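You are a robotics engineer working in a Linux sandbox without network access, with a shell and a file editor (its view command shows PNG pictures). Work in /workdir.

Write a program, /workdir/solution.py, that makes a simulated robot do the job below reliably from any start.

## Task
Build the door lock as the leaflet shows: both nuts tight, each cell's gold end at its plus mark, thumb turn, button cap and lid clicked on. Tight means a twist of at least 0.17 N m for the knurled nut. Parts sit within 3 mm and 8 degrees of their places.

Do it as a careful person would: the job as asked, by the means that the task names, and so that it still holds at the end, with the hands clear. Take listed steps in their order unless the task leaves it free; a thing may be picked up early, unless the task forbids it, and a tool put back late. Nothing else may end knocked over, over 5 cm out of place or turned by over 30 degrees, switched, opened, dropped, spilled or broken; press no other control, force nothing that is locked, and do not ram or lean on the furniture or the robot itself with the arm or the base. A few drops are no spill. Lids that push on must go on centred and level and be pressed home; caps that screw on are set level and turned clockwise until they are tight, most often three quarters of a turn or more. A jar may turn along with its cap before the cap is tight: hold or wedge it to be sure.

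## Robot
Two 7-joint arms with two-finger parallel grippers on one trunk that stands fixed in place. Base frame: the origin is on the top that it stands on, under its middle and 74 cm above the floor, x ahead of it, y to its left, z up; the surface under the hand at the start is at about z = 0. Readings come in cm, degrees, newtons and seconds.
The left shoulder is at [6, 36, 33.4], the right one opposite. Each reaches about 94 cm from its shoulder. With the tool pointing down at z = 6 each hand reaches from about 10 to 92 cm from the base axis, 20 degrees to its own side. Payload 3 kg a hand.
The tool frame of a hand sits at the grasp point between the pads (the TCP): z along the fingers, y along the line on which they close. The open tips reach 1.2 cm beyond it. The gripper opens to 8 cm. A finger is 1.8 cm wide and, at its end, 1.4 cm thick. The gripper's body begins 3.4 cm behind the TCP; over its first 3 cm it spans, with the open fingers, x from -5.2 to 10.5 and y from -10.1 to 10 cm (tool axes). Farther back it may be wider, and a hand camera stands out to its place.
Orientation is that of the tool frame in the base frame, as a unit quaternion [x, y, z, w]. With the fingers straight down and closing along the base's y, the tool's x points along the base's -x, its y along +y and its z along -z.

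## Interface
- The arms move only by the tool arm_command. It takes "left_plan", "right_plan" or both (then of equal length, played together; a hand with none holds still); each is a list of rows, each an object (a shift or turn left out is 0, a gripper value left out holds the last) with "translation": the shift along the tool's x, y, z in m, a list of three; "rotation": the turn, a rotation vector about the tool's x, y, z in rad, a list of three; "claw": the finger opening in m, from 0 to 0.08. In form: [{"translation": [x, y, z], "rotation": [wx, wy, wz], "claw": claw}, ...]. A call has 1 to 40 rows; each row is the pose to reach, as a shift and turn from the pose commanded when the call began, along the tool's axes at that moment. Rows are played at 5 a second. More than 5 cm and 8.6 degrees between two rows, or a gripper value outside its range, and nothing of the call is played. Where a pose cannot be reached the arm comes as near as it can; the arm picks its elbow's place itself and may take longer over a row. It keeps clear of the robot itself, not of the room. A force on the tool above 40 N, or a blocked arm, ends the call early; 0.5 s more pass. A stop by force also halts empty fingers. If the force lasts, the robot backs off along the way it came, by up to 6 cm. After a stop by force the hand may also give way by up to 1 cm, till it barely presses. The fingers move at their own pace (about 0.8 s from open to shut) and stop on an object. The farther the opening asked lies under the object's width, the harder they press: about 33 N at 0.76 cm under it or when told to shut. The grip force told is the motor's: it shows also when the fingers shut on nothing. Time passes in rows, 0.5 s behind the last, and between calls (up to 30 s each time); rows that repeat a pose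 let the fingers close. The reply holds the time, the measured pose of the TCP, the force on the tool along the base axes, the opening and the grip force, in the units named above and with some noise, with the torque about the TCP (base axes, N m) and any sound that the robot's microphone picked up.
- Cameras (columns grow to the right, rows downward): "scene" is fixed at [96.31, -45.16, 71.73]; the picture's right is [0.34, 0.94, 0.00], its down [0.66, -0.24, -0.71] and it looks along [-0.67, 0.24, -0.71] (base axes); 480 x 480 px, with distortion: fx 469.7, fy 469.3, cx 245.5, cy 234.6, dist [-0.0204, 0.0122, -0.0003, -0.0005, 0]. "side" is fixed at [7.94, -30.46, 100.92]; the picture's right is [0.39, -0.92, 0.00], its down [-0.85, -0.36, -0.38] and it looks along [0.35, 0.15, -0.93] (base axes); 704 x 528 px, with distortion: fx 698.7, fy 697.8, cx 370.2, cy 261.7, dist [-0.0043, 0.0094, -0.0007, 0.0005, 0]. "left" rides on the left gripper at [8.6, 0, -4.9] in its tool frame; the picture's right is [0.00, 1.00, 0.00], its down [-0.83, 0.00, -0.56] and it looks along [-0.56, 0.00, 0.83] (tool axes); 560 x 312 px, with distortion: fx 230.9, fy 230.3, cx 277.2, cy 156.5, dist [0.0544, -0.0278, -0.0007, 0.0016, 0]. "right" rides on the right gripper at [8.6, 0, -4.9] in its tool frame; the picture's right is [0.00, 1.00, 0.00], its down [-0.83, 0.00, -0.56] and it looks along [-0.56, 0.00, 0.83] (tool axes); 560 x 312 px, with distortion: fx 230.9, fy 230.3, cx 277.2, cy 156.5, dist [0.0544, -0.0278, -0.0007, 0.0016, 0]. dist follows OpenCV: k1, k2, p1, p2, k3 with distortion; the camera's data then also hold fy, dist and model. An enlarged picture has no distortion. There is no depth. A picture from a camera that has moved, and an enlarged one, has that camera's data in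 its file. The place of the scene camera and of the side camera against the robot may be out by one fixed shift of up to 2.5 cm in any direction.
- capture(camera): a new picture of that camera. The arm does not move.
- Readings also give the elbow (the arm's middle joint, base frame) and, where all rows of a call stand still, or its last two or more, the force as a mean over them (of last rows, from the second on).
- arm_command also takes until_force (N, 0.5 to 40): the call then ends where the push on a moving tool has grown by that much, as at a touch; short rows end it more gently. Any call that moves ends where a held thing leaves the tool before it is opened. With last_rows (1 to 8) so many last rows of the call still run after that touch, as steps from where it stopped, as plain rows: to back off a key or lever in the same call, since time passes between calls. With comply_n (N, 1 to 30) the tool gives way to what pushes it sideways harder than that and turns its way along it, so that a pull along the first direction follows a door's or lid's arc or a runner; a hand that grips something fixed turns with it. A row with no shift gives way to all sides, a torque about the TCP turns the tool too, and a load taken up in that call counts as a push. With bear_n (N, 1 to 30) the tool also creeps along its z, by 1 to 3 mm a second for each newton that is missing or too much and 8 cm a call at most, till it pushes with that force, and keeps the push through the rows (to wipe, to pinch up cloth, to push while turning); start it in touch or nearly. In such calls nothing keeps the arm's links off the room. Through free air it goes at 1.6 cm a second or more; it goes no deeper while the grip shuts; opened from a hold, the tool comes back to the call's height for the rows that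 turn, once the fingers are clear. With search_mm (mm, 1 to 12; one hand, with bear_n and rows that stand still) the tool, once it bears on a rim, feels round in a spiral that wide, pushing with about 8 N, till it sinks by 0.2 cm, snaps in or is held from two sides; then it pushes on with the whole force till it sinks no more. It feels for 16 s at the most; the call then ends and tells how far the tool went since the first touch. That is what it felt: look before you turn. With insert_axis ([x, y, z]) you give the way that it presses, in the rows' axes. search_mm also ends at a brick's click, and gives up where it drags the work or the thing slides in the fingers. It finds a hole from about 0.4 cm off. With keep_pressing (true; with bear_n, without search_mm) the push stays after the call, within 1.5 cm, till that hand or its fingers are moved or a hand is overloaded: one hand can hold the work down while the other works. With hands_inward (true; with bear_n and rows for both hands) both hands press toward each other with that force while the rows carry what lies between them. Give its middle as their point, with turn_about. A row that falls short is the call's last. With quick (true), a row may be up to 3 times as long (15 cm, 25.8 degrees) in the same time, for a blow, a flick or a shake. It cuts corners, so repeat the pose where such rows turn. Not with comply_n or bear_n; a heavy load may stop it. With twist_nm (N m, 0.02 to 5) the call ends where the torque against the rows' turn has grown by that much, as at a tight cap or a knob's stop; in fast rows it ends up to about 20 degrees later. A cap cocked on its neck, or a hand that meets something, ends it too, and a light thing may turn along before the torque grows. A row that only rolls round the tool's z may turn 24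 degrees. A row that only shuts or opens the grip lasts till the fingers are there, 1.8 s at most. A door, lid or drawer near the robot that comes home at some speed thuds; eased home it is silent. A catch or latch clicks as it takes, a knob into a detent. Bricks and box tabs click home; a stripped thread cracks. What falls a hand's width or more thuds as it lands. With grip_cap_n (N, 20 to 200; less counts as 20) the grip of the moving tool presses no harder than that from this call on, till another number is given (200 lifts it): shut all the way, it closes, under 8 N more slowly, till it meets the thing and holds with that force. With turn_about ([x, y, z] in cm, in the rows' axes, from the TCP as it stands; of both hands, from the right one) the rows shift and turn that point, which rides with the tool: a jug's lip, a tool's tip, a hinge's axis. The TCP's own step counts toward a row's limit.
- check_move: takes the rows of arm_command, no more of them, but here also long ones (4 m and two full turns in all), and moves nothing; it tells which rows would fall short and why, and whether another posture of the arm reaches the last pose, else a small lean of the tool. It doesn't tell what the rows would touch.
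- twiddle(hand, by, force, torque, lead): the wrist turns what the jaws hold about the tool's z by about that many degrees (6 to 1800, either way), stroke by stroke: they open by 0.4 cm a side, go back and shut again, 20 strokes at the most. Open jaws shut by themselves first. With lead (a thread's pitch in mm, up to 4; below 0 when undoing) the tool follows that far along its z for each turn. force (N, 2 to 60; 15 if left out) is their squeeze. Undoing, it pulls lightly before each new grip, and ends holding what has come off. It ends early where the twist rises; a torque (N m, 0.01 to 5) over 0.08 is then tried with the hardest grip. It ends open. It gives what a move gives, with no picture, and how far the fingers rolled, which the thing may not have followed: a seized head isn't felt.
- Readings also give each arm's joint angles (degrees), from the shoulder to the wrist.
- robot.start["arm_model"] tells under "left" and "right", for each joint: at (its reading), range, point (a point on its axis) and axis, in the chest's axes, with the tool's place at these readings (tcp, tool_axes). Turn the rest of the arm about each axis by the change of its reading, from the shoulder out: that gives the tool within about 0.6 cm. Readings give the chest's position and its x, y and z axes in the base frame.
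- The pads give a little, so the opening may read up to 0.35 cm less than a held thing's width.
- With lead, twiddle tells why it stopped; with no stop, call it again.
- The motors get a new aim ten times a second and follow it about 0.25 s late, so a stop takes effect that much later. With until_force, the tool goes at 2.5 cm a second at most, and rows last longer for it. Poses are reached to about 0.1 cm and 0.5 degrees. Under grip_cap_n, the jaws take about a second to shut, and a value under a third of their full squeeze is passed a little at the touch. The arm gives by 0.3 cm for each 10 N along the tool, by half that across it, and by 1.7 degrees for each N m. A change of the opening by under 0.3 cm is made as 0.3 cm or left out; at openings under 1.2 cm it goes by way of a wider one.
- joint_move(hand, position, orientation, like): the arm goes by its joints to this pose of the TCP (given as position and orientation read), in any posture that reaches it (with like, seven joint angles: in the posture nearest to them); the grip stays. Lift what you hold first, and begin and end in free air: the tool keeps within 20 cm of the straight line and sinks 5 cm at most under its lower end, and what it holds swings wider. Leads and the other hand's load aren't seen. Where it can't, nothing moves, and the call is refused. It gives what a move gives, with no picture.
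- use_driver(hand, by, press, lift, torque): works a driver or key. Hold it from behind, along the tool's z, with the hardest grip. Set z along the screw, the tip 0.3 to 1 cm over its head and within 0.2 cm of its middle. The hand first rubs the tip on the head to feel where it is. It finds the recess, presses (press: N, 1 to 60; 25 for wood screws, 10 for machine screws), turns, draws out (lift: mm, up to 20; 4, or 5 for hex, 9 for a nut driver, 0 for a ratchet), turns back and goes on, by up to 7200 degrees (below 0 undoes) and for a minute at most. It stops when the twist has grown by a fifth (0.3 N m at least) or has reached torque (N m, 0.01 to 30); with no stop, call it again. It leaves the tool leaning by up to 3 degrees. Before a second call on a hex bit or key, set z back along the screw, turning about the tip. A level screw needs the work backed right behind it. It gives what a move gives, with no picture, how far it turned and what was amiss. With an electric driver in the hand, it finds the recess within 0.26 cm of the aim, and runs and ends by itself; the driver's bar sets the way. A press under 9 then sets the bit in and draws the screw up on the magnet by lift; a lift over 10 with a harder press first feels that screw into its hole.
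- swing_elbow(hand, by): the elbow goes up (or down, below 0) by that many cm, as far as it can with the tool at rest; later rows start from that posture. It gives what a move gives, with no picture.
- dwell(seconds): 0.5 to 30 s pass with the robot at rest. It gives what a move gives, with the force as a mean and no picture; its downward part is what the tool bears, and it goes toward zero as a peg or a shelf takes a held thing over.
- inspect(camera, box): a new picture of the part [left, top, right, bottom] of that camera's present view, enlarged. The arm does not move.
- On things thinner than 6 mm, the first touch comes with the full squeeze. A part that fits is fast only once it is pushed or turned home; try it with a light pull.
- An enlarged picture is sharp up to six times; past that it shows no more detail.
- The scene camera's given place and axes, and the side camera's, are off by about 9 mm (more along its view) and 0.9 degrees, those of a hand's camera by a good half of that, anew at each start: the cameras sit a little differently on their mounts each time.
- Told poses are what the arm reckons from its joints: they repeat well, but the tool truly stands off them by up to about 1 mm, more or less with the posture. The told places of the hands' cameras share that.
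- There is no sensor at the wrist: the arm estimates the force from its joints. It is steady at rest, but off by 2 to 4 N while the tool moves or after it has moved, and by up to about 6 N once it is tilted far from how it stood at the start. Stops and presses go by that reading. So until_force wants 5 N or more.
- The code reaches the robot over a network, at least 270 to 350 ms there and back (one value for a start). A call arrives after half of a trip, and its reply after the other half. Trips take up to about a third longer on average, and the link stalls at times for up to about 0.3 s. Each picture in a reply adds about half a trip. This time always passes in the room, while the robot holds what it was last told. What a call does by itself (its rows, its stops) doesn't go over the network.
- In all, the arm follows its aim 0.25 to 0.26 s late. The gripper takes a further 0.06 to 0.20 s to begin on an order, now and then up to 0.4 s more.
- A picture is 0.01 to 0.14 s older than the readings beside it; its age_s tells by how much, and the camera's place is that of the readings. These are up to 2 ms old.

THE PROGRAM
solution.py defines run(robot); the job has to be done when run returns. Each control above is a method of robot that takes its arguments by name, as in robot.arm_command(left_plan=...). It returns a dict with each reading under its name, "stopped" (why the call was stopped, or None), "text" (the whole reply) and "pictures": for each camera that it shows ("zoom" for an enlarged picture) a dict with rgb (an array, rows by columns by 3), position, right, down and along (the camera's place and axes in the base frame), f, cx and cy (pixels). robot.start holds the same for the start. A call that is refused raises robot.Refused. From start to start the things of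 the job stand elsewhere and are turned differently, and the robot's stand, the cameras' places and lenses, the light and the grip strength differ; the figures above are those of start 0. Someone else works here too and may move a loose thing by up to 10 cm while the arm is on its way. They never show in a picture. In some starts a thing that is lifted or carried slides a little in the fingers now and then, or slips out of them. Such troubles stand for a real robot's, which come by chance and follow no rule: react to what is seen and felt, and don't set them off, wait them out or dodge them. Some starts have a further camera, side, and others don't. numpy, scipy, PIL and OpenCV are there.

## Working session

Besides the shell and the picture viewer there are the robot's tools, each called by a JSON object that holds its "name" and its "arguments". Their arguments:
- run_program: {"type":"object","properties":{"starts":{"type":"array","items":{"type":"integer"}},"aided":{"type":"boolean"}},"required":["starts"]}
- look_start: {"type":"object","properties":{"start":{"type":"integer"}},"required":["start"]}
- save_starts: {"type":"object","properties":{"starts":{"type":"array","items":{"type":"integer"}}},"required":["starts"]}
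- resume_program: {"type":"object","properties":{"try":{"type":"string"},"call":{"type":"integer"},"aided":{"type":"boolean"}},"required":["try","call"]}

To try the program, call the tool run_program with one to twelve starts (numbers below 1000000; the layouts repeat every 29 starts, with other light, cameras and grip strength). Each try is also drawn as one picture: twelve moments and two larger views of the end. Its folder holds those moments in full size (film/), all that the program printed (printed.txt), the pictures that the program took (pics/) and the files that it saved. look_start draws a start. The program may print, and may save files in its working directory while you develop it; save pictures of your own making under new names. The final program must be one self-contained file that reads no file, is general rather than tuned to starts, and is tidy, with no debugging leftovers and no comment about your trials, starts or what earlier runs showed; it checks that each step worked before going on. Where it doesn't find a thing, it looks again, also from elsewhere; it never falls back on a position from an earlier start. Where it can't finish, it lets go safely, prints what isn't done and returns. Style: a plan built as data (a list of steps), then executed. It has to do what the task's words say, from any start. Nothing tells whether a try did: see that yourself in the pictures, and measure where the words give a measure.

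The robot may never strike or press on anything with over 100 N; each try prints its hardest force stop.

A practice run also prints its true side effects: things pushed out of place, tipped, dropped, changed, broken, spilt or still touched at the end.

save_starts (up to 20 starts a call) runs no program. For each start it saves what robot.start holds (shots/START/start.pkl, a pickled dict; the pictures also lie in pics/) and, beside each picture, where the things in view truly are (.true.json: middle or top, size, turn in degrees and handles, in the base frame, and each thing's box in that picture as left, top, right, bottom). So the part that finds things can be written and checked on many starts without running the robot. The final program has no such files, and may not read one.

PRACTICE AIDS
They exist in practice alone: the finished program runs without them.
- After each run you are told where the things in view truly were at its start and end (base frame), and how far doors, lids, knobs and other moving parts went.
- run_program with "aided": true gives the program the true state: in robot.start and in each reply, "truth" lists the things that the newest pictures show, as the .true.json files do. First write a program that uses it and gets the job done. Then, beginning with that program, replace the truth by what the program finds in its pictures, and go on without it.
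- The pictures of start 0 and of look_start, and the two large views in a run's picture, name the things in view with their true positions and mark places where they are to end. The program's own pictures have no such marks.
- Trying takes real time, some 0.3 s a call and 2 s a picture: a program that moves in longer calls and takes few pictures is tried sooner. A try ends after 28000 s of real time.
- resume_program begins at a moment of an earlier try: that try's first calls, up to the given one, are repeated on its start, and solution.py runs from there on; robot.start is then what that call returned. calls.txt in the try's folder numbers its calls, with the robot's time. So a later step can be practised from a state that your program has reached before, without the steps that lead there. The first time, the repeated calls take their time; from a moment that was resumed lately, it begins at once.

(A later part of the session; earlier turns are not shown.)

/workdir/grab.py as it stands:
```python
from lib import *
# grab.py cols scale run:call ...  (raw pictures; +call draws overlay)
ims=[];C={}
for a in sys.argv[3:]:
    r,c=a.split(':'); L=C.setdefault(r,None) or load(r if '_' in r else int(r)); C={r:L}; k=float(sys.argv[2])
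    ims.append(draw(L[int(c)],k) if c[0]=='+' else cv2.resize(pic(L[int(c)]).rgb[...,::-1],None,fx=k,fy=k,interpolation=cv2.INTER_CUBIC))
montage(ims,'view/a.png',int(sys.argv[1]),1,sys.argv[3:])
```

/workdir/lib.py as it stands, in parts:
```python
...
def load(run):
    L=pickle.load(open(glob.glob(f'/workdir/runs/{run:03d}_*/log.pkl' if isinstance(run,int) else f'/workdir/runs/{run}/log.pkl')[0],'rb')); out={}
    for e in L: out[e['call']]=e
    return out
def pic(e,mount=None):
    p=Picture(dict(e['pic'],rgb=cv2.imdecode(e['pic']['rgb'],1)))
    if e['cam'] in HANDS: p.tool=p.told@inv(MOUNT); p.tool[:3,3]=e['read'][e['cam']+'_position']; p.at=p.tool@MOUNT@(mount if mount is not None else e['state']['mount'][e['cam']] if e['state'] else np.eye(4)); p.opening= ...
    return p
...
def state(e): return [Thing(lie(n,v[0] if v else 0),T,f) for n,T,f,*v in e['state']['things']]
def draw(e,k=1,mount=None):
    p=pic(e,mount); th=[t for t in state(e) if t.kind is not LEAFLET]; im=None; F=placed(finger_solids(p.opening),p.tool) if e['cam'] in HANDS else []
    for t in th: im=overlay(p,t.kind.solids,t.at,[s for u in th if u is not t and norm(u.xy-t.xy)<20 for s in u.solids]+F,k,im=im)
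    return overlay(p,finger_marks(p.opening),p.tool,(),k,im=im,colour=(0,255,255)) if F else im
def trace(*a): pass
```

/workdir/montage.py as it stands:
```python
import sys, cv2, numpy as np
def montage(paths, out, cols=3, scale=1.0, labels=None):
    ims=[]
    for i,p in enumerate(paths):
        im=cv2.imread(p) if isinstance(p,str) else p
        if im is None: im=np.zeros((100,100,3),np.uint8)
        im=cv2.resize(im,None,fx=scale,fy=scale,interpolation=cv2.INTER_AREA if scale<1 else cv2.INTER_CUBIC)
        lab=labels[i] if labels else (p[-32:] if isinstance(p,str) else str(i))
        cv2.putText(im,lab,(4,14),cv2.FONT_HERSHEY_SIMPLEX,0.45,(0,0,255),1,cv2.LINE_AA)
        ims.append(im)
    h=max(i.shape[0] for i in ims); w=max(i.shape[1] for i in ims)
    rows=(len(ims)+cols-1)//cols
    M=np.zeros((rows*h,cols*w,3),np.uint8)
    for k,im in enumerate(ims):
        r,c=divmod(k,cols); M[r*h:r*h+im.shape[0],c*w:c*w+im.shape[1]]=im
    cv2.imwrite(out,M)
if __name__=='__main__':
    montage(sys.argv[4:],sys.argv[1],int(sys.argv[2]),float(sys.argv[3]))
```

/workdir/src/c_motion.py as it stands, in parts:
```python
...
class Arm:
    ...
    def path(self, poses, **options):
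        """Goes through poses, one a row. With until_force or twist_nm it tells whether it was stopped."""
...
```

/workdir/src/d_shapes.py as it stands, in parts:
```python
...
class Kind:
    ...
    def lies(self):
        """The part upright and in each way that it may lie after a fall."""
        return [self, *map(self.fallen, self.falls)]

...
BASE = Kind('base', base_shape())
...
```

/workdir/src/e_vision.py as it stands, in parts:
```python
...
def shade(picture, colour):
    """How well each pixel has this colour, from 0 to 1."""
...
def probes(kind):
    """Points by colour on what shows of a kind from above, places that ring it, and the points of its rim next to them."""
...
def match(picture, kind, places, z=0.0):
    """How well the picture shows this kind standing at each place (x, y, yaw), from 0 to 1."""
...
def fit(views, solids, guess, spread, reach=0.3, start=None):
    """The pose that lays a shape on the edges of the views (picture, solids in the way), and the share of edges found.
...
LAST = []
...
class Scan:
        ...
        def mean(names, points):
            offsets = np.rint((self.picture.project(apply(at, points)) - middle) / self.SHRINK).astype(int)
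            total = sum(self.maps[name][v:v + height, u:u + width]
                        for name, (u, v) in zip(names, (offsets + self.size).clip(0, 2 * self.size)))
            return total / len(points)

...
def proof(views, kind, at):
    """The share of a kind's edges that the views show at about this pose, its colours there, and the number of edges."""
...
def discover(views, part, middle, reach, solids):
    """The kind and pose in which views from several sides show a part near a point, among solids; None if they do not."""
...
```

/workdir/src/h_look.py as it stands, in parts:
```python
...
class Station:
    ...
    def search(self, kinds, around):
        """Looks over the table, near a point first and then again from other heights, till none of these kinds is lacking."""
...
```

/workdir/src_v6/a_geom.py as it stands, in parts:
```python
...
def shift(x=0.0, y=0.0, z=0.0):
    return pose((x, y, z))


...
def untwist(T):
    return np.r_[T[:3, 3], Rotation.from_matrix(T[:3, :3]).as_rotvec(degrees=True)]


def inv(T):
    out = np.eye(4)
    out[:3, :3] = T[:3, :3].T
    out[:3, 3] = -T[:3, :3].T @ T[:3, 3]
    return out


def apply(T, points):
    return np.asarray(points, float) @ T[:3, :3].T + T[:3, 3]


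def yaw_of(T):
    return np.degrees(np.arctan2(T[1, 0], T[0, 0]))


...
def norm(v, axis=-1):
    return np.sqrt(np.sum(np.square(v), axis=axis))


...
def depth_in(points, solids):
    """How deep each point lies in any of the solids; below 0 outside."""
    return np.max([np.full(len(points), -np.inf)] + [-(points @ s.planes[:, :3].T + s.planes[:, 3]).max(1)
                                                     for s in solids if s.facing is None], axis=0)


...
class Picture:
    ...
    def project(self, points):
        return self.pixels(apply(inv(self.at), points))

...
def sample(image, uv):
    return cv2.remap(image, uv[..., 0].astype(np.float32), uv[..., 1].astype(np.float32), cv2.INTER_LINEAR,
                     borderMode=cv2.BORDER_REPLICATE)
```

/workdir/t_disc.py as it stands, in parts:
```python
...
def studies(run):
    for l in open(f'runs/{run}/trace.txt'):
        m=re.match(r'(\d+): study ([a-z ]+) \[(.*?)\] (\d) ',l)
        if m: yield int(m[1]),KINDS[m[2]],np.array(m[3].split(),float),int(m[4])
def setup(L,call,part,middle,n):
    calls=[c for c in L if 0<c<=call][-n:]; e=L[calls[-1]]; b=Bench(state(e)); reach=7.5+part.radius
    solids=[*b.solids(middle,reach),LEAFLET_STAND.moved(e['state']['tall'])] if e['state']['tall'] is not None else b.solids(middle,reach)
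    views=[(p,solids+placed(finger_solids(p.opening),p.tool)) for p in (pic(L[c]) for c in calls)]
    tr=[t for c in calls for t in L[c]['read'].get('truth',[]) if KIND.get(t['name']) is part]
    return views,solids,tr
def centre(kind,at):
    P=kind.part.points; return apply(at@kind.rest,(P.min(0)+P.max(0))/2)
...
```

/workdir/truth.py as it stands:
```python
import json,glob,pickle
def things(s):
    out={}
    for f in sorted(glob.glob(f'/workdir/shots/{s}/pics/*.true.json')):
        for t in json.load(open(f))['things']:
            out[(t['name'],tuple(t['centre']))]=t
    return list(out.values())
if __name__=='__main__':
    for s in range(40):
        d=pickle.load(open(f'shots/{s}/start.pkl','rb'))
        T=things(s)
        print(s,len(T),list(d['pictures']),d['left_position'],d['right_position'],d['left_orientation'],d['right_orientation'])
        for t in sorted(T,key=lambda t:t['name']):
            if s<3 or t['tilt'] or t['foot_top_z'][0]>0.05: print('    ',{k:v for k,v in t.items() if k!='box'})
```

```bash
cd /workdir && grep "^606: examine" runs/037_start28/trace.txt | tr ',' '\n' | sort -t: -k2 -r | head -4; python t_disc.py 037_start28:632 037_start25:624 037_start1:365
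```

```text
 '90:0.82/0.26'
 '90:0.80/0.30'
 '90:0.66/0.23'
 '90:0.64/0.26'
037_start28:632 bolt (array([ 38.7, -16.6,   8.9]), 87) [((27.3, -35.4, 2.4), 170)] 6
    [ 38.7 -16.6   8.9] tilt 87 e 0.65 c 0.51 n 105 sunk 0.00 s 0.40
    [ 38.7 -17.7   8.9] tilt 87 e 0.59 c 0.59 n 105 sunk 0.00 s 0.35
    [ 37.3 -29.6   0.7] tilt 113 e 0.62 c 0.63 n 55 sunk 0.53 s 0.37
    [ 37.3 -27.2   2. ] tilt 95 e 0.58 c 0.71 n 36 sunk 0.29 s 0.47
037_start25:624 bolt (array([ 38.4, -14.7,   3.5]), 80) [((39.4, -33.4, 0.7), 180)] 6
    [ 35.5 -11.4   1.6] tilt 106 e 0.83 c 0.97 n 33 sunk 0.33 s 0.32
    [ 38.4 -14.1   1.3] tilt 106 e 0.77 c 0.63 n 46 sunk 0.38 s 0.36
    [ 25.4 -13.4   2. ] tilt 9 e 0.68 c 0.49 n 64 sunk 0.44 s 0.31
    [ 38.4 -14.7   3.5] tilt 80 e 0.51 c 0.80 n 35 sunk 0.08 s 0.32
037_start1:365 bolt (array([ 31.9, -21.9,   3.9]), 71) [((32.5, -41.4, 1.0), 90)] 7
    [ 37.2 -16.7   0.8] tilt 99 e 0.68 c 0.63 n 42 sunk 0.54 s 0.34
    [ 29.8 -14.5   2. ] tilt 34 e 0.49 c 0.66 n 81 sunk 0.49 s 0.36
    [ 36.9 -14.8   2.4] tilt 75 e 0.48 c 1.00 n 55 sunk 0.20 s 0.44
    [ 28.8 -15.6   5.1] tilt 65 e 0.47 c 0.43 n 84 sunk 0.05 s 0.35
```

View /workdir/view/a.png

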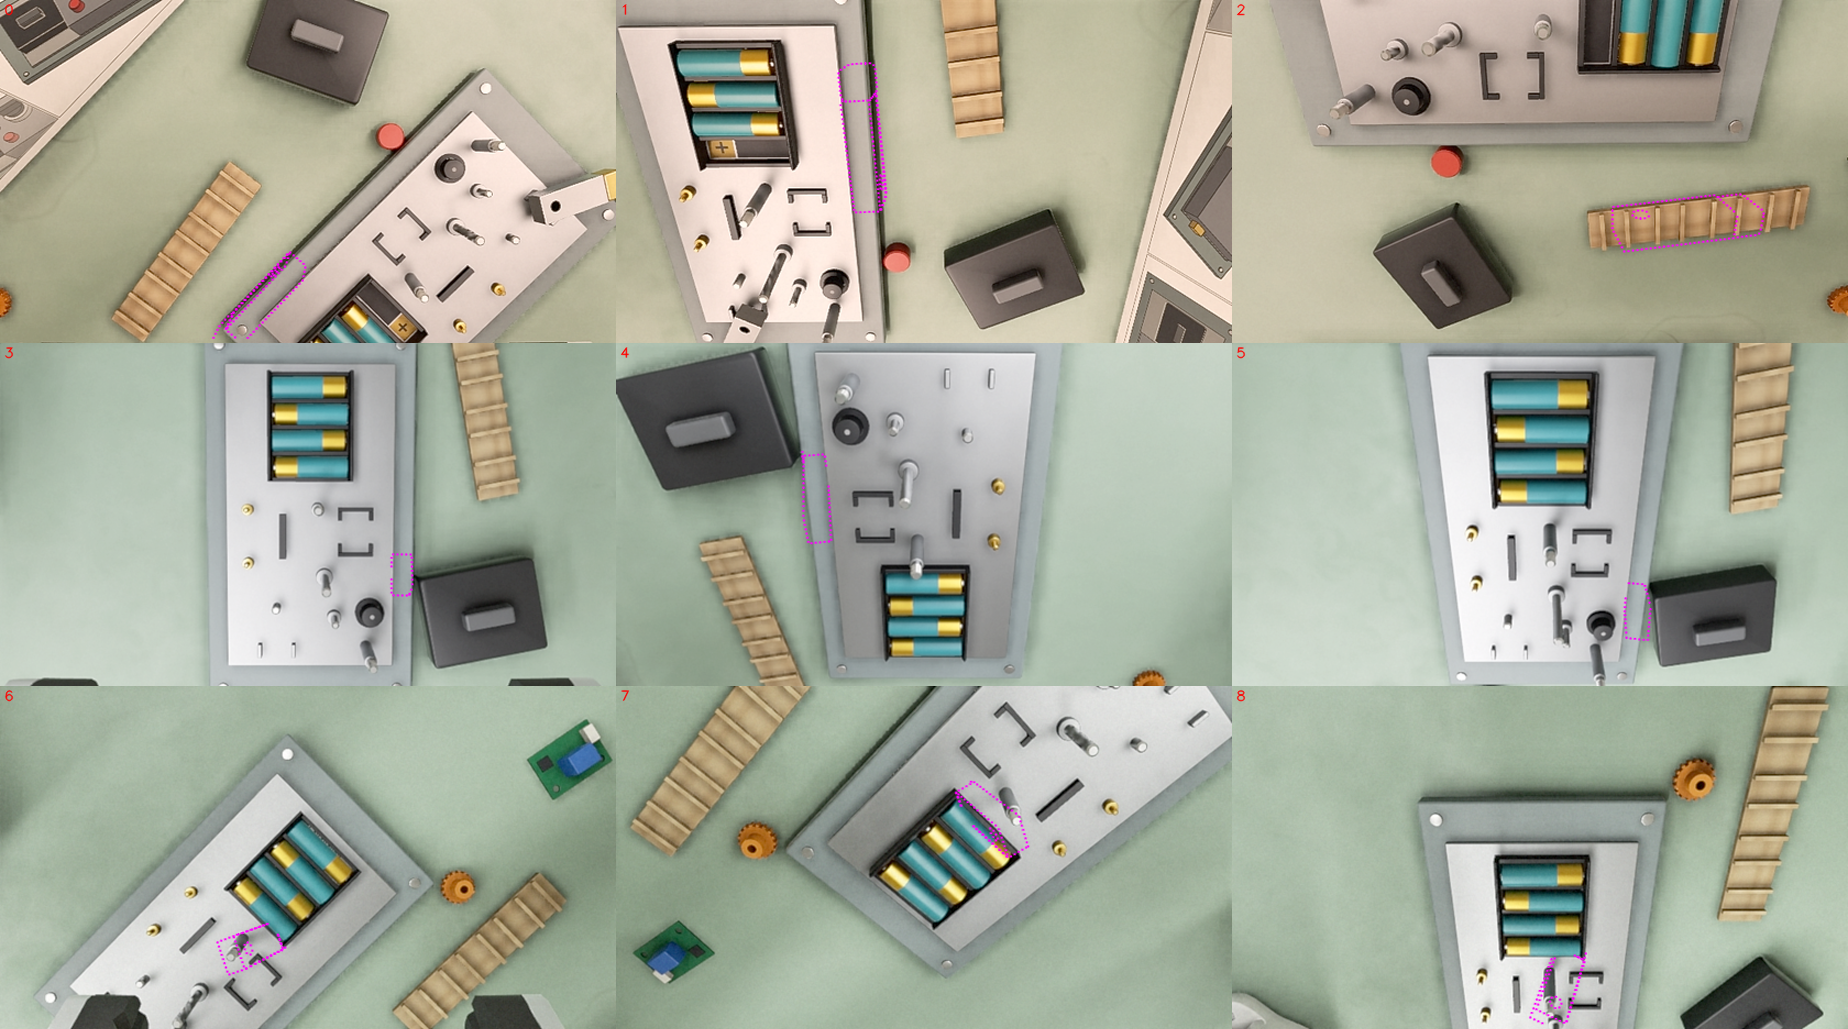

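```bash
cd /workdir && cat > t_disc2.py <<'E'
from t_disc import *
import pickle,glob,os
half=int(sys.argv[1]); out=[]
for k,d in enumerate(sorted(glob.glob('runs/037_*'))):
    if k%2!=half: continue
    run=os.path.basename(d); L=load(run); last=None; rep=0
    for c,part,middle,n in studies(run):
        if n<2: continue
        key=(part,tuple(middle.round()))
        seen=sum(o['key']==(run,part.name,tuple(middle.round(0))) for o in out)
        if seen>=2: continue
        views,solids,tr=setup(L,c,part,middle,n); LAST[:]=[]
        discover(views,part,middle,7.5,solids); C=[]
        for kind,e,col,at,cnt,sunk,sc in LAST:
            if e<0.4: continue
            skin=apply(at,kind.skin); gap=min(skin[:,2].min(),-depth_in(skin,solids).max())
            per=[proof([v],kind,at) for v in views]
            C.append(dict(lie=part.lies.index(kind),at=at,e=e,c=col,n=cnt,sunk=sunk,sc=sc,gap=gap,per=per,err=min([norm(centre(kind,at)-t['centre']) for t in tr] or [99])))
        out.append(dict(key=(run,part.name,tuple(middle.round(0))),call=c,C=C,near=min([norm(np.array(t['centre'][:2])-middle[:2]) for t in tr] or [99]),tr=sorted({(tuple(t['centre']),t.get('tilt')) for t in tr})))
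    pickle.dump(out,open(f'disc{half}.pkl','wb'))
E
(OMP_NUM_THREADS=1 python t_disc2.py 0 > o1.txt 2>&1 &) ; (OMP_NUM_THREADS=1 python t_disc2.py 1 > o2.txt 2>&1 &) ; cat runs/037_*/trace.txt | grep -c ": study"; awk -F: '$1>=60 && $1<=262' runs/037_start26/trace.txt | grep  "==\|trouble\|near" | cut -c1-330 | head -40
```

```text
431
92:    !! trouble: no hand can look there
92:    !! trouble: no hand can look there
103:    !! trouble: no hand can look there
110: == cell direct left 13.77 5.00 0.00 176.90 daring 0.00 
116: near [0.01 -0.01 -0.05 0.00 -0.00 0.04] 1.00 TRUE [-0.05 0.07 -0.05] 0 tilt 7
137: == cell direct left 15.54 5.00 0.00 236.10 daring 0.00 
143: near [0.10 -0.02 0.02 -0.00 0.00 -0.16] 0.89 TRUE [-0.13 -0.11 0.02] -0 tilt 0
165: == cell direct left 31.14 5.00 0.00 289.90 daring 0.00 
171: near [-0.00 -0.02 -0.00 0.00 -0.00 0.07] 0.98 TRUE [-0.08 0.07 -0.00] 0 tilt 0
172:    !! trouble: the hand met something stopped in row 6 (left hand): the force on the tool changed by as much as was asked; the commanded pose now lies on the row's line, as far along as the tool got {'left_position': [25.42, -0.36, 2.42], 'left_force': [-0.6, -0.2, -0.1], 'left_joint angles': [35.5, 23.0, 18.5, 149.0, -37.6
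172: == cell direct left 18.59 5.00 0.00 302.70 daring 0.00 
179: near [0.02 -0.00 -0.05 0.00 0.00 -0.10] 0.99 TRUE [0.10 -0.01 -0.05] 0 tilt 0
180:    !! trouble: the hand met something stopped in row 6 (left hand): the force on the tool changed by as much as was asked; the commanded pose now lies on the row's line, as far along as the tool got {'left_position': [25.6, -0.47, 2.43], 'left_force': [-0.4, 0.0, 1.4], 'left_joint angles': [34.5, 23.3, 19.3, 148.5, -38.6, 1
180: == cell direct left 35.19 5.00 0.00 319.80 daring 0.00 
187: near [0.02 -0.02 -0.02 0.00 0.00 0.01] 0.98 TRUE [0.10 -0.02 -0.02] 0 tilt 0
188:    !! trouble: the hand met something stopped in row 6 (left hand): the force on the tool changed by as much as was asked; the commanded pose now lies on the row's line, as far along as the tool got {'left_position': [25.56, -0.48, 2.43], 'left_force': [-0.2, -1.4, -1.1], 'left_joint angles': [35.8, 23.0, 18.2, 148.8, -37.2
188: == cell direct left 35.14 5.00 0.00 333.10 daring 0.00 
195: near [-0.13 -0.04 0.02 0.00 -0.00 0.04] 0.89 TRUE [-0.17 0.08 0.02] 0 tilt 0
196:    !! trouble: the hand met something stopped in row 5 (left hand): the force on the tool changed by as much as was asked; the commanded pose now lies on the row's line, as far along as the tool got {'left_position': [25.33, -0.45, 2.43], 'left_force': [-0.6, -0.8, -0.8], 'left_joint angles': [36.4, 22.9, 18.0, 149.0, -36.6
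196: == cell direct left 33.51 5.00 0.00 350.40 daring 0.00 
203: near [-0.06 -0.03 0.01 0.00 0.00 0.07] 0.89 TRUE [-0.12 0.08 0.01] 0 tilt 0
204:    !! trouble: the hand met something stopped in row 5 (left hand): the force on the tool changed by as much as was asked; the commanded pose now lies on the row's line, as far along as the tool got {'left_position': [25.41, -0.4, 2.42], 'left_force': [0.1, -0.1, -0.3], 'left_joint angles': [33.7, 23.3, 19.9, 148.7, -39.6, 
204: == cell direct left 33.97 5.00 0.00 363.60 daring 0.00 
211: near [-0.01 -0.02 -0.04 0.00 0.00 -0.07] 0.98 TRUE [0.08 -0.02 -0.04] 0 tilt 0
212:    !! trouble: the hand met something stopped in row 6 (left hand): the force on the tool changed by as much as was asked; the commanded pose now lies on the row's line, as far along as the tool got {'left_position': [25.59, -0.51, 2.43], 'left_force': [-1.0, -0.9, 1.2], 'left_joint angles': [33.1, 23.5, 20.4, 148.3, -39.8,
212: == cell direct left 51.73 5.00 0.00 380.90 daring 0.00 
219: near [-0.05 -0.03 0.02 0.00 -0.00 -0.02] 0.89 TRUE [-0.13 0.07 0.02] 0 tilt 0
220:    !! trouble: the hand met something stopped in row 5 (left hand): the force on the tool changed by as much as was asked; the commanded pose now lies on the row's line, as far along as the tool got {'left_position': [25.42, -0.41, 2.43], 'left_force': [-0.5, -0.9, 0.1], 'left_joint angles': [37.2, 22.7, 17.1, 149.1, -36.3,
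220: == cell direct left 41.95 5.00 0.00 398.10 daring 0.00 
227: near [0.01 -0.01 -0.04 0.00 0.00 -0.05] 0.99 TRUE [0.12 -0.03 -0.04] 0 tilt 0
228:    !! trouble: the hand met something stopped in row 6 (left hand): the force on the tool changed by as much as was asked; the commanded pose now lies on the row's line, as far along as the tool got {'left_position': [25.66, -0.53, 2.43], 'left_force': [-0.8, -0.2, 0.9], 'left_joint angles': [32.7, 23.6, 20.7, 148.2, -40.8,
228: == cell relay left 13.92 1.40 0.00 415.40 daring 0.00 
235: near [0.03 -0.00 -0.05 0.00 -0.00 0.03] 0.97 TRUE [0.10 -0.10 -0.05] 0 tilt 0
246: == cell direct left 31.44 5.00 0.00 454.00 daring 0.00 
252: near [-0.03 -0.03 -0.00 0.00 -0.00 0.25] 0.97 TRUE [-0.06 0.11 -0.00] -0 tilt 18
262:    !! trouble: test drop
```

```bash
cd /workdir && grep -H "GAVEUP" runs/037_*/trace.txt | cut -c10-120; python grab.py 4 0.85 037_start28:1989 037_start24:337 037_start23:607 037_start25:1147 037_start17:679 037_start1:1379 037_start5:1072 037_start28:333 2>&1 | tail -1
```

```text
start0/trace.txt:568: GAVEUP cell no hand can take the cell
start0/trace.txt:1786: GAVEUP board the board could not be fitted
start1/trace.txt:815: GAVEUP bolt the bolt could not be fitted
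start1/trace.txt:1379: GAVEUP small gear no hand can take the small gear
start14/trace.txt:1444: GAVEUP cover the cover could not be fitted
start17/trace.txt:679: GAVEUP cell no hand can take the cell
start17/trace.txt:897: GAVEUP buzzer the buzzer could not be fitted
start17/trace.txt:917: GAVEUP bolt the bolt could not be fitted
start17/trace.txt:937: GAVEUP board the board could not be fitted
start17/trace.txt:957: GAVEUP motor the motor could not be fitted
start17/trace.txt:977: GAVEUP large gear the large gear could not be fitted
start17/trace.txt:997: GAVEUP small gear the small gear could not be fitted
start17/trace.txt:1017: GAVEUP cover the cover could not be fitted
start23/trace.txt:607: GAVEUP motor no hand can take the motor
start23/trace.txt:715: GAVEUP large gear the large gear is not to be found
start23/trace.txt:1833: GAVEUP thumb turn the thumb turn could not be fitted
start24/trace.txt:337: GAVEUP buzzer no hand can take the buzzer
start25/trace.txt:960: GAVEUP bolt the bolt could not be fitted
start25/trace.txt:1147: GAVEUP motor no hand can take the motor
start25/trace.txt:2267: GAVEUP cover the cover could not be fitted
start28/trace.txt:496: GAVEUP cell the cell could not be fitted
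start28/trace.txt:977: GAVEUP bolt the bolt could not be fitted
start28/trace.txt:1241: GAVEUP motor the motor could not be fitted
start28/trace.txt:1989: GAVEUP button cap no hand can take the button cap
start28/trace.txt:2505: GAVEUP lid the lid could not be fitted
start3/trace.txt:1705: GAVEUP cover the cover could not be fitted
start5/trace.txt:1072: GAVEUP buzzer no hand can take the buzzer
start5/trace.txt:2284: GAVEUP button cap the button cap is not to be found
start5/trace.txt:2492: GAVEUP thumb turn the thumb turn could not be fitted
```

View /workdir/view/a.png

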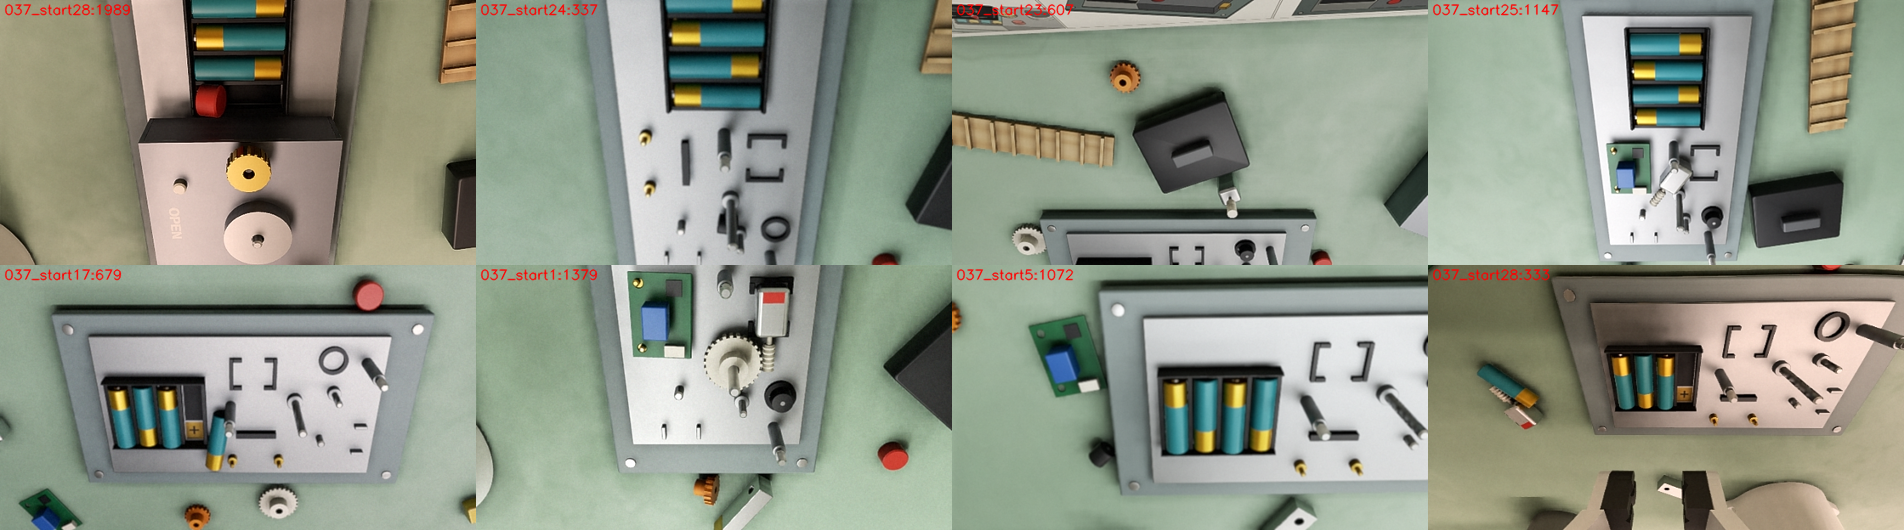

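```bash
cd /workdir && cut -c1-260 runs/037_start2/trace.txt | head -24; python - <<'E'
import json,glob
for f in glob.glob('/workdir/shots/2/pics/*scene.true.json')+glob.glob('/workdir/shots/2/*scene*.true.json'):
    for t in json.load(open(f)) if isinstance(json.load(open(f)),list) else json.load(open(f))['things']:
        if 'base' in t['name'] or 'leaf' in t['name'] or 'plate' in t['name']: print(t)
E
python -c "
from lib import *
L=load('037_start2'); print(list(L))"
```

```text
0: base [0.29, 0.44, 0.88, 0.88]
5: locate base [([1.2, -0.9, -0.8], 0.75, 0.84)]
5: locate leaflet [([-3.7, 0.8, 0.2], 0.48, 0.3)]
5:    !! trouble: the leaflet is not in view
5: base [0.29, 0.44, 0.8, 0.88]
7: locate base [([1.9, -0.2, 1.2], 0.45, 0.51)]
7: locate leaflet [([-0.3, 0.7, 0.1], 1.0, 0.43), ([-0.3, 0.7, 0.1], 1.0, 0.43)]
7: leaflet [-0.27 26.66 0.00 0.00 0.00 0.08]
10: locate base [([1.6, 0.1, -0.2], 0.4, 0.51), ([5.6, 0.1, -0.1], 0.28, 0.37)]
10:    !! trouble: the base is not in view
13: locate base [([1.6, 0.2, -0.1], 0.4, 0.53), ([6.1, 0.2, -0.1], 0.28, 0.37)]
13:    !! trouble: the base is not in view
16: locate base [([1.6, 0.2, -0.1], 0.4, 0.53), ([5.7, 0.2, -0.1], 0.27, 0.37)]
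16:    !! trouble: the base is not in view
16:    !! trouble: the right camera does not show the base clearly
19: END cpu 3.81
[-1, -2, -3, -4, 5, 7, 10, 13, 16]
```

```bash
cd /workdir && cat lib.py | head -50; python - <<'E'
from lib import *
L=load('037_start2')
ims=[]
for c in (5,7,10):
    p=pic(L[c]); ims.append(draw(L[c],1.2))
    if c==10: ims.append(cv2.resize((np.dstack([shade(p,'table'),shade(p,'grey'),shade(p,'steel')])*255).astype(np.uint8),None,fx=1.2,fy=1.2))
montage(ims,'view/a.png',2,1)
E
```

```text
import glob,pickle,sys,json,time
for _f in sorted(glob.glob('/workdir/src/?_*.py')): exec(compile(open(_f).read(),_f,'exec'))
from montage import montage
from truth import things as _things
KIND={'dead bolt':BOLT,'round buzzer':BUZZER,'worm motor':MOTOR,'large gear':LARGE_GEAR,'small gear':SMALL_GEAR,'circuit board':BOARD,'lock cover':COVER,'teal cell':CELL,'knurled nut':NUT,'thumb turn':TURN,'red button cap':CAP,'battery lid':LID}
def true_pose(t):
    k=KIND[t['name']]; T=pose((*t['centre'][:2],t['centre'][2]-t['size'][2]/2 if t['centre'][2]-t['size'][2]/2>.12 else 0),t['yaw'])
    return T@shift(-1.22+.1) if k is MOTOR else T
def true_things(s):
    th=_things(s); th=th.values() if isinstance(th,dict) else th
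    return [(KIND[t['name']],true_pose(t)) for t in th if t['name'] in KIND]
def start(s): return pickle.load(open(f'/workdir/shots/{s}/start.pkl','rb'))
def overlay(pic,solids,T,hiding=(),k=1,gain=.7,im=None,colour=(255,0,255)):
    if im is None: im=cv2.resize((255*(pic.rgb[...,::-1]/255.)**gain).astype('u1'),None,fx=k,fy=k,interpolation=cv2.INTER_CUBIC)
    P,n=outline(pic,solids,T,hiding)
    for p in pic.project(apply(T,P)): cv2.circle(im,(int(((p[0]+.5)*k-.5)*16),int(((p[1]+.5)*k-.5)*16)),9,colour,-1,cv2.LINE_AA,4)
    return im
KINDS={k.name:k for k in (BASE,CELL,BUZZER,BOLT,BOARD,MOTOR,LARGE_GEAR,SMALL_GEAR,COVER,NUT,CAP,TURN,LID,RACK,LEAFLET)}
def load(run):
    L=pickle.load(open(glob.glob(f'/workdir/runs/{run:03d}_*/log.pkl' if isinstance(run,int) else f'/workdir/runs/{run}/log.pkl')[0],'rb')); out={}
    for e in L: out[e['call']]=e
    return out
def pic(e,mount=None):
    p=Picture(dict(e['pic'],rgb=cv2.imdecode(e['pic']['rgb'],1)))
    if e['cam'] in HANDS: p.tool=p.told@inv(MOUNT); p.tool[:3,3]=e['read'][e['cam']+'_position']; p.at=p.tool@MOUNT@(mount if mount is not None else e['state']['mount'][e['cam']] if e['state'] else np.eye(4)); p.opening=e['read'][e['cam']+'_gripper_width']
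    return p
def lie(n,v): return KINDS[n].perched(np.array(v)) if isinstance(v,list) else KINDS[n].lies[v]
def state(e): return [Thing(lie(n,v[0] if v else 0),T,f) for n,T,f,*v in e['state']['things']]
def draw(e,k=1,mount=None):
    p=pic(e,mount); th=[t for t in state(e) if t.kind is not LEAFLET]; im=None; F=placed(finger_solids(p.opening),p.tool) if e['cam'] in HANDS else []
    for t in th: im=overlay(p,t.kind.solids,t.at,[s for u in th if u is not t and norm(u.xy-t.xy)<20 for s in u.solids]+F,k,im=im)
    return overlay(p,finger_marks(p.opening),p.tool,(),k,im=im,colour=(0,255,255)) if F else im
def trace(*a): pass
```

View /workdir/view/a.png

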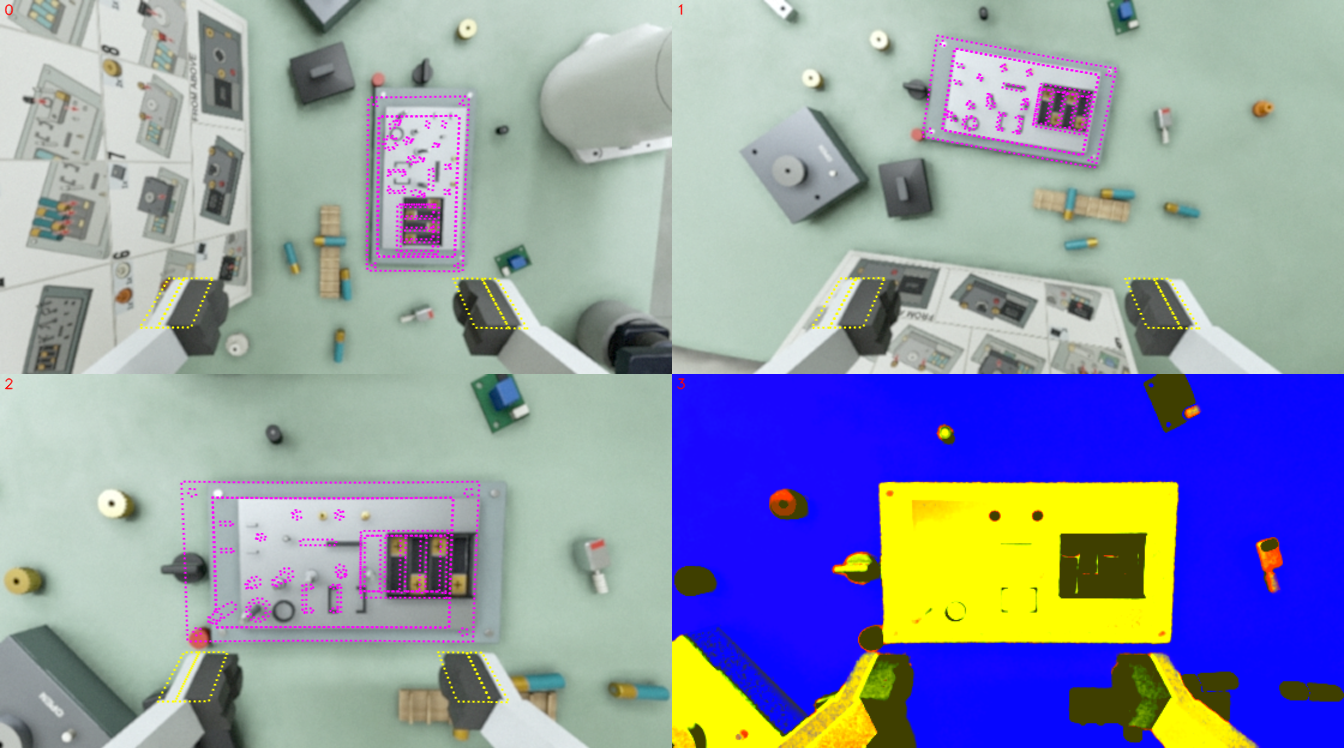

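```bash
cd /workdir && python - <<'E'
from lib import *
L=load('037_start2')
for c in (7,10):
    p=pic(L[c]); b=[t for t in state(L[c]) if t.kind is BASE][0].at
    for dx in np.arange(-5,3,.5):
        at=b@shift(dx); pl=np.array([[*at[:2,3],yaw_of(at)]]); inner=probes(BASE)[0]
        sh={k:round(float(sample(shade(p,k),p.project(apply(at,v))[None]).mean()),2) for k,v in inner.items()}
        f=fit([(p,[])],BASE.solids,at,(3,2,.3,1,1,4),BASE.radius/12)
        print(c,dx,match(p,BASE,pl).round(2),sh,untwist(inv(b)@f[0])[:2].round(1),round(f[1],2))
print({k:(len(v),v[norm(v-v.mean(0)).argmin()]) for k,v in inner.items()})
E
```

```text
7 -5.0 [0.48] {'black': 0.49, 'gold': 0.25, 'grey': 0.79, 'steel': 0.88} [-4.9 -0.3] 0.34
7 -4.5 [0.5] {'black': 0.58, 'gold': 0.25, 'grey': 0.79, 'steel': 0.87} [-3.7 -0.3] 0.43
7 -4.0 [0.51] {'black': 0.56, 'gold': 0.35, 'grey': 0.79, 'steel': 0.88} [-3.6 -0.3] 0.42
7 -3.5 [0.47] {'black': 0.51, 'gold': 0.25, 'grey': 0.79, 'steel': 0.88} [-3.6 -0.3] 0.42
7 -3.0 [0.49] {'black': 0.51, 'gold': 0.25, 'grey': 0.78, 'steel': 1.0} [-2.6 -0.3] 0.47
7 -2.5 [0.51] {'black': 0.61, 'gold': 0.25, 'grey': 0.8, 'steel': 1.0} [-2.6 -0.3] 0.48
7 -2.0 [0.56] {'black': 0.82, 'gold': 0.25, 'grey': 0.86, 'steel': 1.0} [-2.1 -0.2] 0.42
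7 -1.5 [0.54] {'black': 0.76, 'gold': 0.25, 'grey': 0.91, 'steel': 1.0} [-1.3 -0.2] 0.46
7 -1.0 [0.55] {'black': 0.73, 'gold': 0.25, 'grey': 0.98, 'steel': 0.99} [-0.3 -0.2] 0.78
7 -0.5 [0.73] {'black': 0.77, 'gold': 0.34, 'grey': 1.0, 'steel': 1.0} [-0.3 -0.2] 0.78
7 0.0 [0.73] {'black': 0.75, 'gold': 0.28, 'grey': 0.99, 'steel': 1.0} [-0.3 -0.2] 0.78
7 0.5 [0.51] {'black': 0.57, 'gold': 0.25, 'grey': 0.87, 'steel': 1.0} [-0.3 -0.2] 0.78
7 1.0 [0.43] {'black': 0.68, 'gold': 0.25, 'grey': 0.87, 'steel': 1.0} [ 1.4 -0.2] 0.42
7 1.5 [0.5] {'black': 0.7, 'gold': 0.25, 'grey': 0.87, 'steel': 1.0} [ 1.9 -0.2] 0.45
7 2.0 [0.47] {'black': 0.53, 'gold': 0.25, 'grey': 0.78, 'steel': 1.0} [ 1.9 -0.2] 0.45
7 2.5 [0.47] {'black': 0.51, 'gold': 0.25, 'grey': 0.77, 'steel': 1.0} [ 2.5 -0.2] 0.42
10 -5.0 [0.48] {'black': 0.61, 'gold': 0.25, 'grey': 0.78, 'steel': 0.98} [-4.7  0.1] 0.43
10 -4.5 [0.5] {'black': 0.66, 'gold': 0.25, 'grey': 0.83, 'steel': 1.0} [-4.6  0.1] 0.45
10 -4.0 [0.53] {'black': 0.81, 'gold': 0.25, 'grey': 0.87, 'steel': 1.0} [-4.1  0.1] 0.46
10 -3.5 [0.54] {'black': 0.81, 'gold': 0.25, 'grey': 0.93, 'steel': 0.98} [-3.6  0.1] 0.42
10 -3.0 [0.55] {'black': 0.84, 'gold': 0.25, 'grey': 0.94, 'steel': 1.0} [-2.3  0.1] 0.75
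10 -2.5 [0.74] {'black': 0.74, 'gold': 0.62, 'grey': 1.0, 'steel': 1.0} [-2.3  0.1] 0.75
10 -2.0 [0.75] {'black': 0.81, 'gold': 0.25, 'grey': 1.0, 'steel': 1.0} [-2.3  0.1] 0.75
10 -1.5 [0.54] {'black': 0.73, 'gold': 0.25, 'grey': 0.87, 'steel': 1.0} [-2.3  0.1] 0.75
10 -1.0 [0.48] {'black': 0.79, 'gold': 0.25, 'grey': 0.87, 'steel': 0.96} [-0.6  0.1] 0.47
10 -0.5 [0.49] {'black': 0.79, 'gold': 0.25, 'grey': 0.82, 'steel': 0.96} [-0.1  0.1] 0.43
10 0.0 [0.48] {'black': 0.59, 'gold': 0.25, 'grey': 0.77, 'steel': 0.99} [-0.1  0.1] 0.43
10 0.5 [0.48] {'black': 0.63, 'gold': 0.25, 'grey': 0.77, 'steel': 0.96} [-0.1  0.1] 0.43
10 1.0 [0.49] {'black': 0.57, 'gold': 0.32, 'grey': 0.78, 'steel': 1.0} [1.2 0.1] 0.41
10 1.5 [0.51] {'black': 0.61, 'gold': 0.44, 'grey': 0.82, 'steel': 0.89} [1.7 0.1] 0.38
10 2.0 [0.45] {'black': 0.59, 'gold': 0.25, 'grey': 0.77, 'steel': 0.89} [1.7 0.1] 0.38
10 2.5 [0.41] {'black': 0.54, 'gold': 0.25, 'grey': 0.71, 'steel': 0.84} [2.2 0.1] 0.35
{'black': (9, array([-6.94493095, -0.57742405,  1.6       ])), 'gold': (4, array([-0.46110846, -4.28246548,  2.81428883])), 'grey': (15, array([1.39141226, 6.83265881, 1.26      ])), 'steel': (17, array([ 0.15639845, -0.8861775 ,  1.6       ]))}
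```

```bash
cd /workdir && python - <<'E'
import glob,re,ast,numpy as np
for k in ('base','leaflet'):
    v=[]
    for f in glob.glob('runs/0[23]*/trace.txt'):
        for l in open(f):
            m=re.match(rf'\d+: locate {k} (.*)',l)
            if m:
                x=ast.literal_eval(m[1].replace('np.float64',''))
                v.append(max(((e,c) for _,e,c in x),key=lambda t:t[0]*t[1],default=(0,0)))
    print(k,len(v),sorted(v)[:14],np.percentile(np.array(v),[10,50],axis=0).round(2).tolist())
E
cat t_base.py; cat o1.txt o2.txt; ls -la disc*.pkl
```

```text
base 133 [(0.39, 0.5), (0.4, 0.51), (0.4, 0.53), (0.4, 0.53), (0.44, 0.5), (0.45, 0.51), (0.49, 0.49), (0.5, 0.51), (0.69, 0.71), (0.69, 0.92), (0.7, 0.63), (0.7, 0.72), (0.7, 0.78), (0.71, 0.82)] [[0.71, 0.67], [0.8, 0.83]]
leaflet 47 [(0.33, 0.33), (0.37, 0.3), (0.4, 0.33), (0.44, 0.31), (0.47, 0.3), (0.47, 0.32), (0.48, 0.3), (0.5, 0.3), (0.5, 0.32), (0.56, 0.32), (0.59, 0.31), (0.59, 0.35), (0.59, 0.37), (0.6, 0.33)] [[0.47, 0.31], [0.7, 0.35]]
from lib import *
import dev,types
L6=pickle.load(open('runs/006_start1/log.pkl','rb')); m6=twist([-.274,-.372,1.271,-.043,.395,-.343]); P6=pose((30.42,-23.86,0),-90.06)
L9=load(9); M=pickle.load(open('m9.pkl','rb')); P9=pose((40.09,25.27,0),-134.85)
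groups=[]
for idx in([1,2,3,4,5,6],[8,9,10,11],[13,14,15],[17,18,19,20],[22,23,24],[26,27,28]):
    g=[Picture(L6[i]['pic']) for i in idx]
    for p in g: p.at=inv(P6)@p.told@m6
    groups.append(g)
for cs in((11,12),(27,28)):
    g=[pic(L9[c],M[L9[c]['cam']]) for c in cs]
    for p in g: p.at=inv(P9)@p.at
    groups.append(g)
pics=[p for g in groups for p in g]; G=[k for k,g in enumerate(groups) for p in g]; A0=[p.at.copy() for p in pics]
P=dict(D=1.6,sx0=-13.15,sx1=13.6,sy=7.4,sz=1.2,sb=.1,px0=-10.7,px1=10.7,py=5.9,pz=1.6,scx0=-12.17,scx1=12.6,scy=6.4,scr=.37,scz=1.3,hx0=-10.04,hx1=-2.55,hy=2.55,dw=.15,dz=2.23,wy=2.95,wz=2.6,wi=2.3,gz=2.15,gx0=9.0,gx1=9.94,g0=1.05,g1=1.35,cz=1.95,c0=1.75,c1=1.45,c2=.8,cy0=1.25,cy1=.95,bz=2.17,br=.4,bt=2.9,btr=.17,rr=1.05,ri=.75,rz=1.98,kx0=-.3,kx1=2.9,ky0=-2.2,ky1=-1.7,kz=2.15,pt=2.67,pr=.3,Ac=.42,As=4.6,Ar=.295,At=5.88,Sc=.6,Ss=2.17,Sr=.295,St=6.68,Qc=.5,Qs=2.17,Qr=.245,Qt=3.88,bev=.1,ms=.73,m0=.87,m1=2.5)
def build(q):
    g=types.SimpleNamespace(**q); D=g.D
    S=[block((g.sx0,g.sx1),(-g.sy,g.sy),(0,g.sz),'',g.sb)]+slab((g.px0,g.px1),(-g.py,g.py),(g.sz,g.pz),'')
    S+=[rod(x,y,(g.sz,g.scz),g.scr,'') for x in(g.scx0,g.scx1) for y in(-g.scy,g.scy)]
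    S+=[block((x-g.dw,x+g.dw),(-g.hy,g.hy),(D,g.dz),'') for x in np.arange(-9.9,-2,1.8)]
    for s in(-1,1):
        S.append(Solid([(x,s*y,z) for x in(g.hx0,g.hx1) for y,z in((g.wy,D),(g.wy,g.wz),(g.hy,D),(g.hy,g.wi))],''))
        S.append(block((g.gx0,g.gx1),sorted(-2.4+s*np.array([g.g0,g.g1])),(D,g.gz),''))
        e=1+s*np.array([g.c0,g.c1,g.c2]); S.append(block(sorted(e[:2]),(3.2-g.cy0,3.2+g.cy0),(D,g.cz),''))
        S+=[block(sorted(e[1:]),sorted(3.2+u*np.array([g.cy0,g.cy1])),(D,g.cz),'') for u in(-1,1)]
        S+=[rod(1.3+s*1.9,-4.4,(D,g.bz),g.br,''),rod(1.3+s*1.9,-4.4,(g.bz,g.bt),g.btr,'',.05)]
    S+=[rod(*RING,(D,g.rz),g.rr,''),disc(*RING,g.rz,g.ri,''),block((g.kx0,g.kx1),(g.ky0,g.ky1),(D,g.kz),'')]+peg(*BOLT_PIN,(D,g.pt),g.pr,'',g.bev)
    for at,c,st,r,t in[(STUDS[0],g.Ac,g.As,g.Ar,g.At),(STUDS[1],g.Ac,g.As,g.Ar,g.At),(SPINDLE,g.Sc,g.Ss,g.Sr,g.St),(POST,g.Qc,g.Qs,g.Qr,g.Qt)]:
        S+=[rod(*at,(D,st),c,'')]+peg(*at,(st,t),r,'',g.bev)
    S+=[patch((x-g.ms,x+g.ms),(g.m0*e,g.m1*e),D+.01,'') for x,e in zip(SLOTS,(1,-1,1,-1))]
    return S,np.eye(4)
shape=[k for k in P if k not in('D','sb')]; P0=dict(P)
for k in range(len(groups)):
    for j in range(6): P[f'v{k}{j}']=0.
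views=[k for k in P if k[0]=='v']
cam=lambda q,k:twist([q[f'v{G[k]}{j}'] for j in range(6)])@A0[k]
dev.Solid=Solid
dev.bundle(pics,build,P,views,cam,[.15,.1],step=8)
dev.bundle(pics,build,P,views+shape,cam,[.1,.07,.05],{k:(P0[k],.05) for k in shape},step=6)
print(' '.join(f'{k}={P[k]:.3f}' for k in shape)); print(np.array([P[k] for k in views]).reshape(-1,6).round(3))
S,T=build(P); montage([dev.overlay(pics[i],S,T,1.5,.7,6) for i in(1,7,11,13,14,21)],'view/a.png',2)ls: cannot access 'disc*.pkl': No such file or directory
```

```bash
cd /workdir && for f in runs/03[0-7]*/trace.txt; do grep -B1 ": leaflet" $f | tr '\n' ' ' | sed 's/np.float64//g' | python -c "
import sys,re,ast
s=sys.stdin.read()
m=re.search(r'locate leaflet (\[.*\]) \d+: leaflet \[(.*?)\]',s)
if m:
    x=ast.literal_eval(m[1]); v=m[2].split(); print('$f'[5:-10],v[0],v[1],v[5],max((e,c) for _,e,c in x),end=' | ')
"; done
```

```text
030_start1 1.46 25.76 5.02 (0.56, 0.32) | 030_start2 2.46 26.89 2.01 (0.72, 0.44) | 030_start22 0.58 26.06 1.44 (0.72, 0.36) | 030_start7 -0.15 26.67 2.01 (0.69, 0.32) | 033_start10 3.03 25.55 -0.36 (0.63, 0.38) | 033_start11 -1.96 26.72 1.16 (0.76, 0.35) | 033_start13 0.02 26.48 1.65 (0.62, 0.32) | 033_start15 1.14 26.33 -0.08 (1.0, 0.38) | 033_start16 -0.09 25.65 1.46 (0.79, 0.39) | 033_start18 -1.86 23.88 3.16 (0.59, 0.31) | 033_start20 0.30 26.48 0.67 (0.71, 0.32) | 033_start22 0.60 26.01 1.30 (0.74, 0.35) | 033_start27 2.58 27.57 1.21 (0.47, 0.32) | 033_start8 4.76 26.88 4.19 (0.6, 0.33) | 033_start9 -7.74 26.08 -0.44 (0.87, 0.31) | 037_start0 1.25 27.22 2.93 (0.73, 0.37) | 037_start1 1.50 26.81 1.63 (0.65, 0.32) | 037_start14 -0.63 27.38 1.40 (0.7, 0.33) | 037_start17 -0.32 26.52 1.05 (0.59, 0.35) | 037_start2 -0.27 26.66 0.08 (1.0, 0.43) | 037_start23 2.44 25.57 2.79 (0.98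, 0.34) | 037_start24 -0.07 26.70 2.25 (0.68, 0.35) | 037_start25 0.45 26.56 2.35 (0.96, 0.35) | 037_start26 2.17 27.23 0.57 (0.5, 0.32) | 037_start28 0.24 26.41 1.15 (0.7, 0.35) | 037_start3 2.13 26.88 1.61 (0.59, 0.37) | 037_start5 -0.17 26.75 1.96 (0.7, 0.34) | 
```

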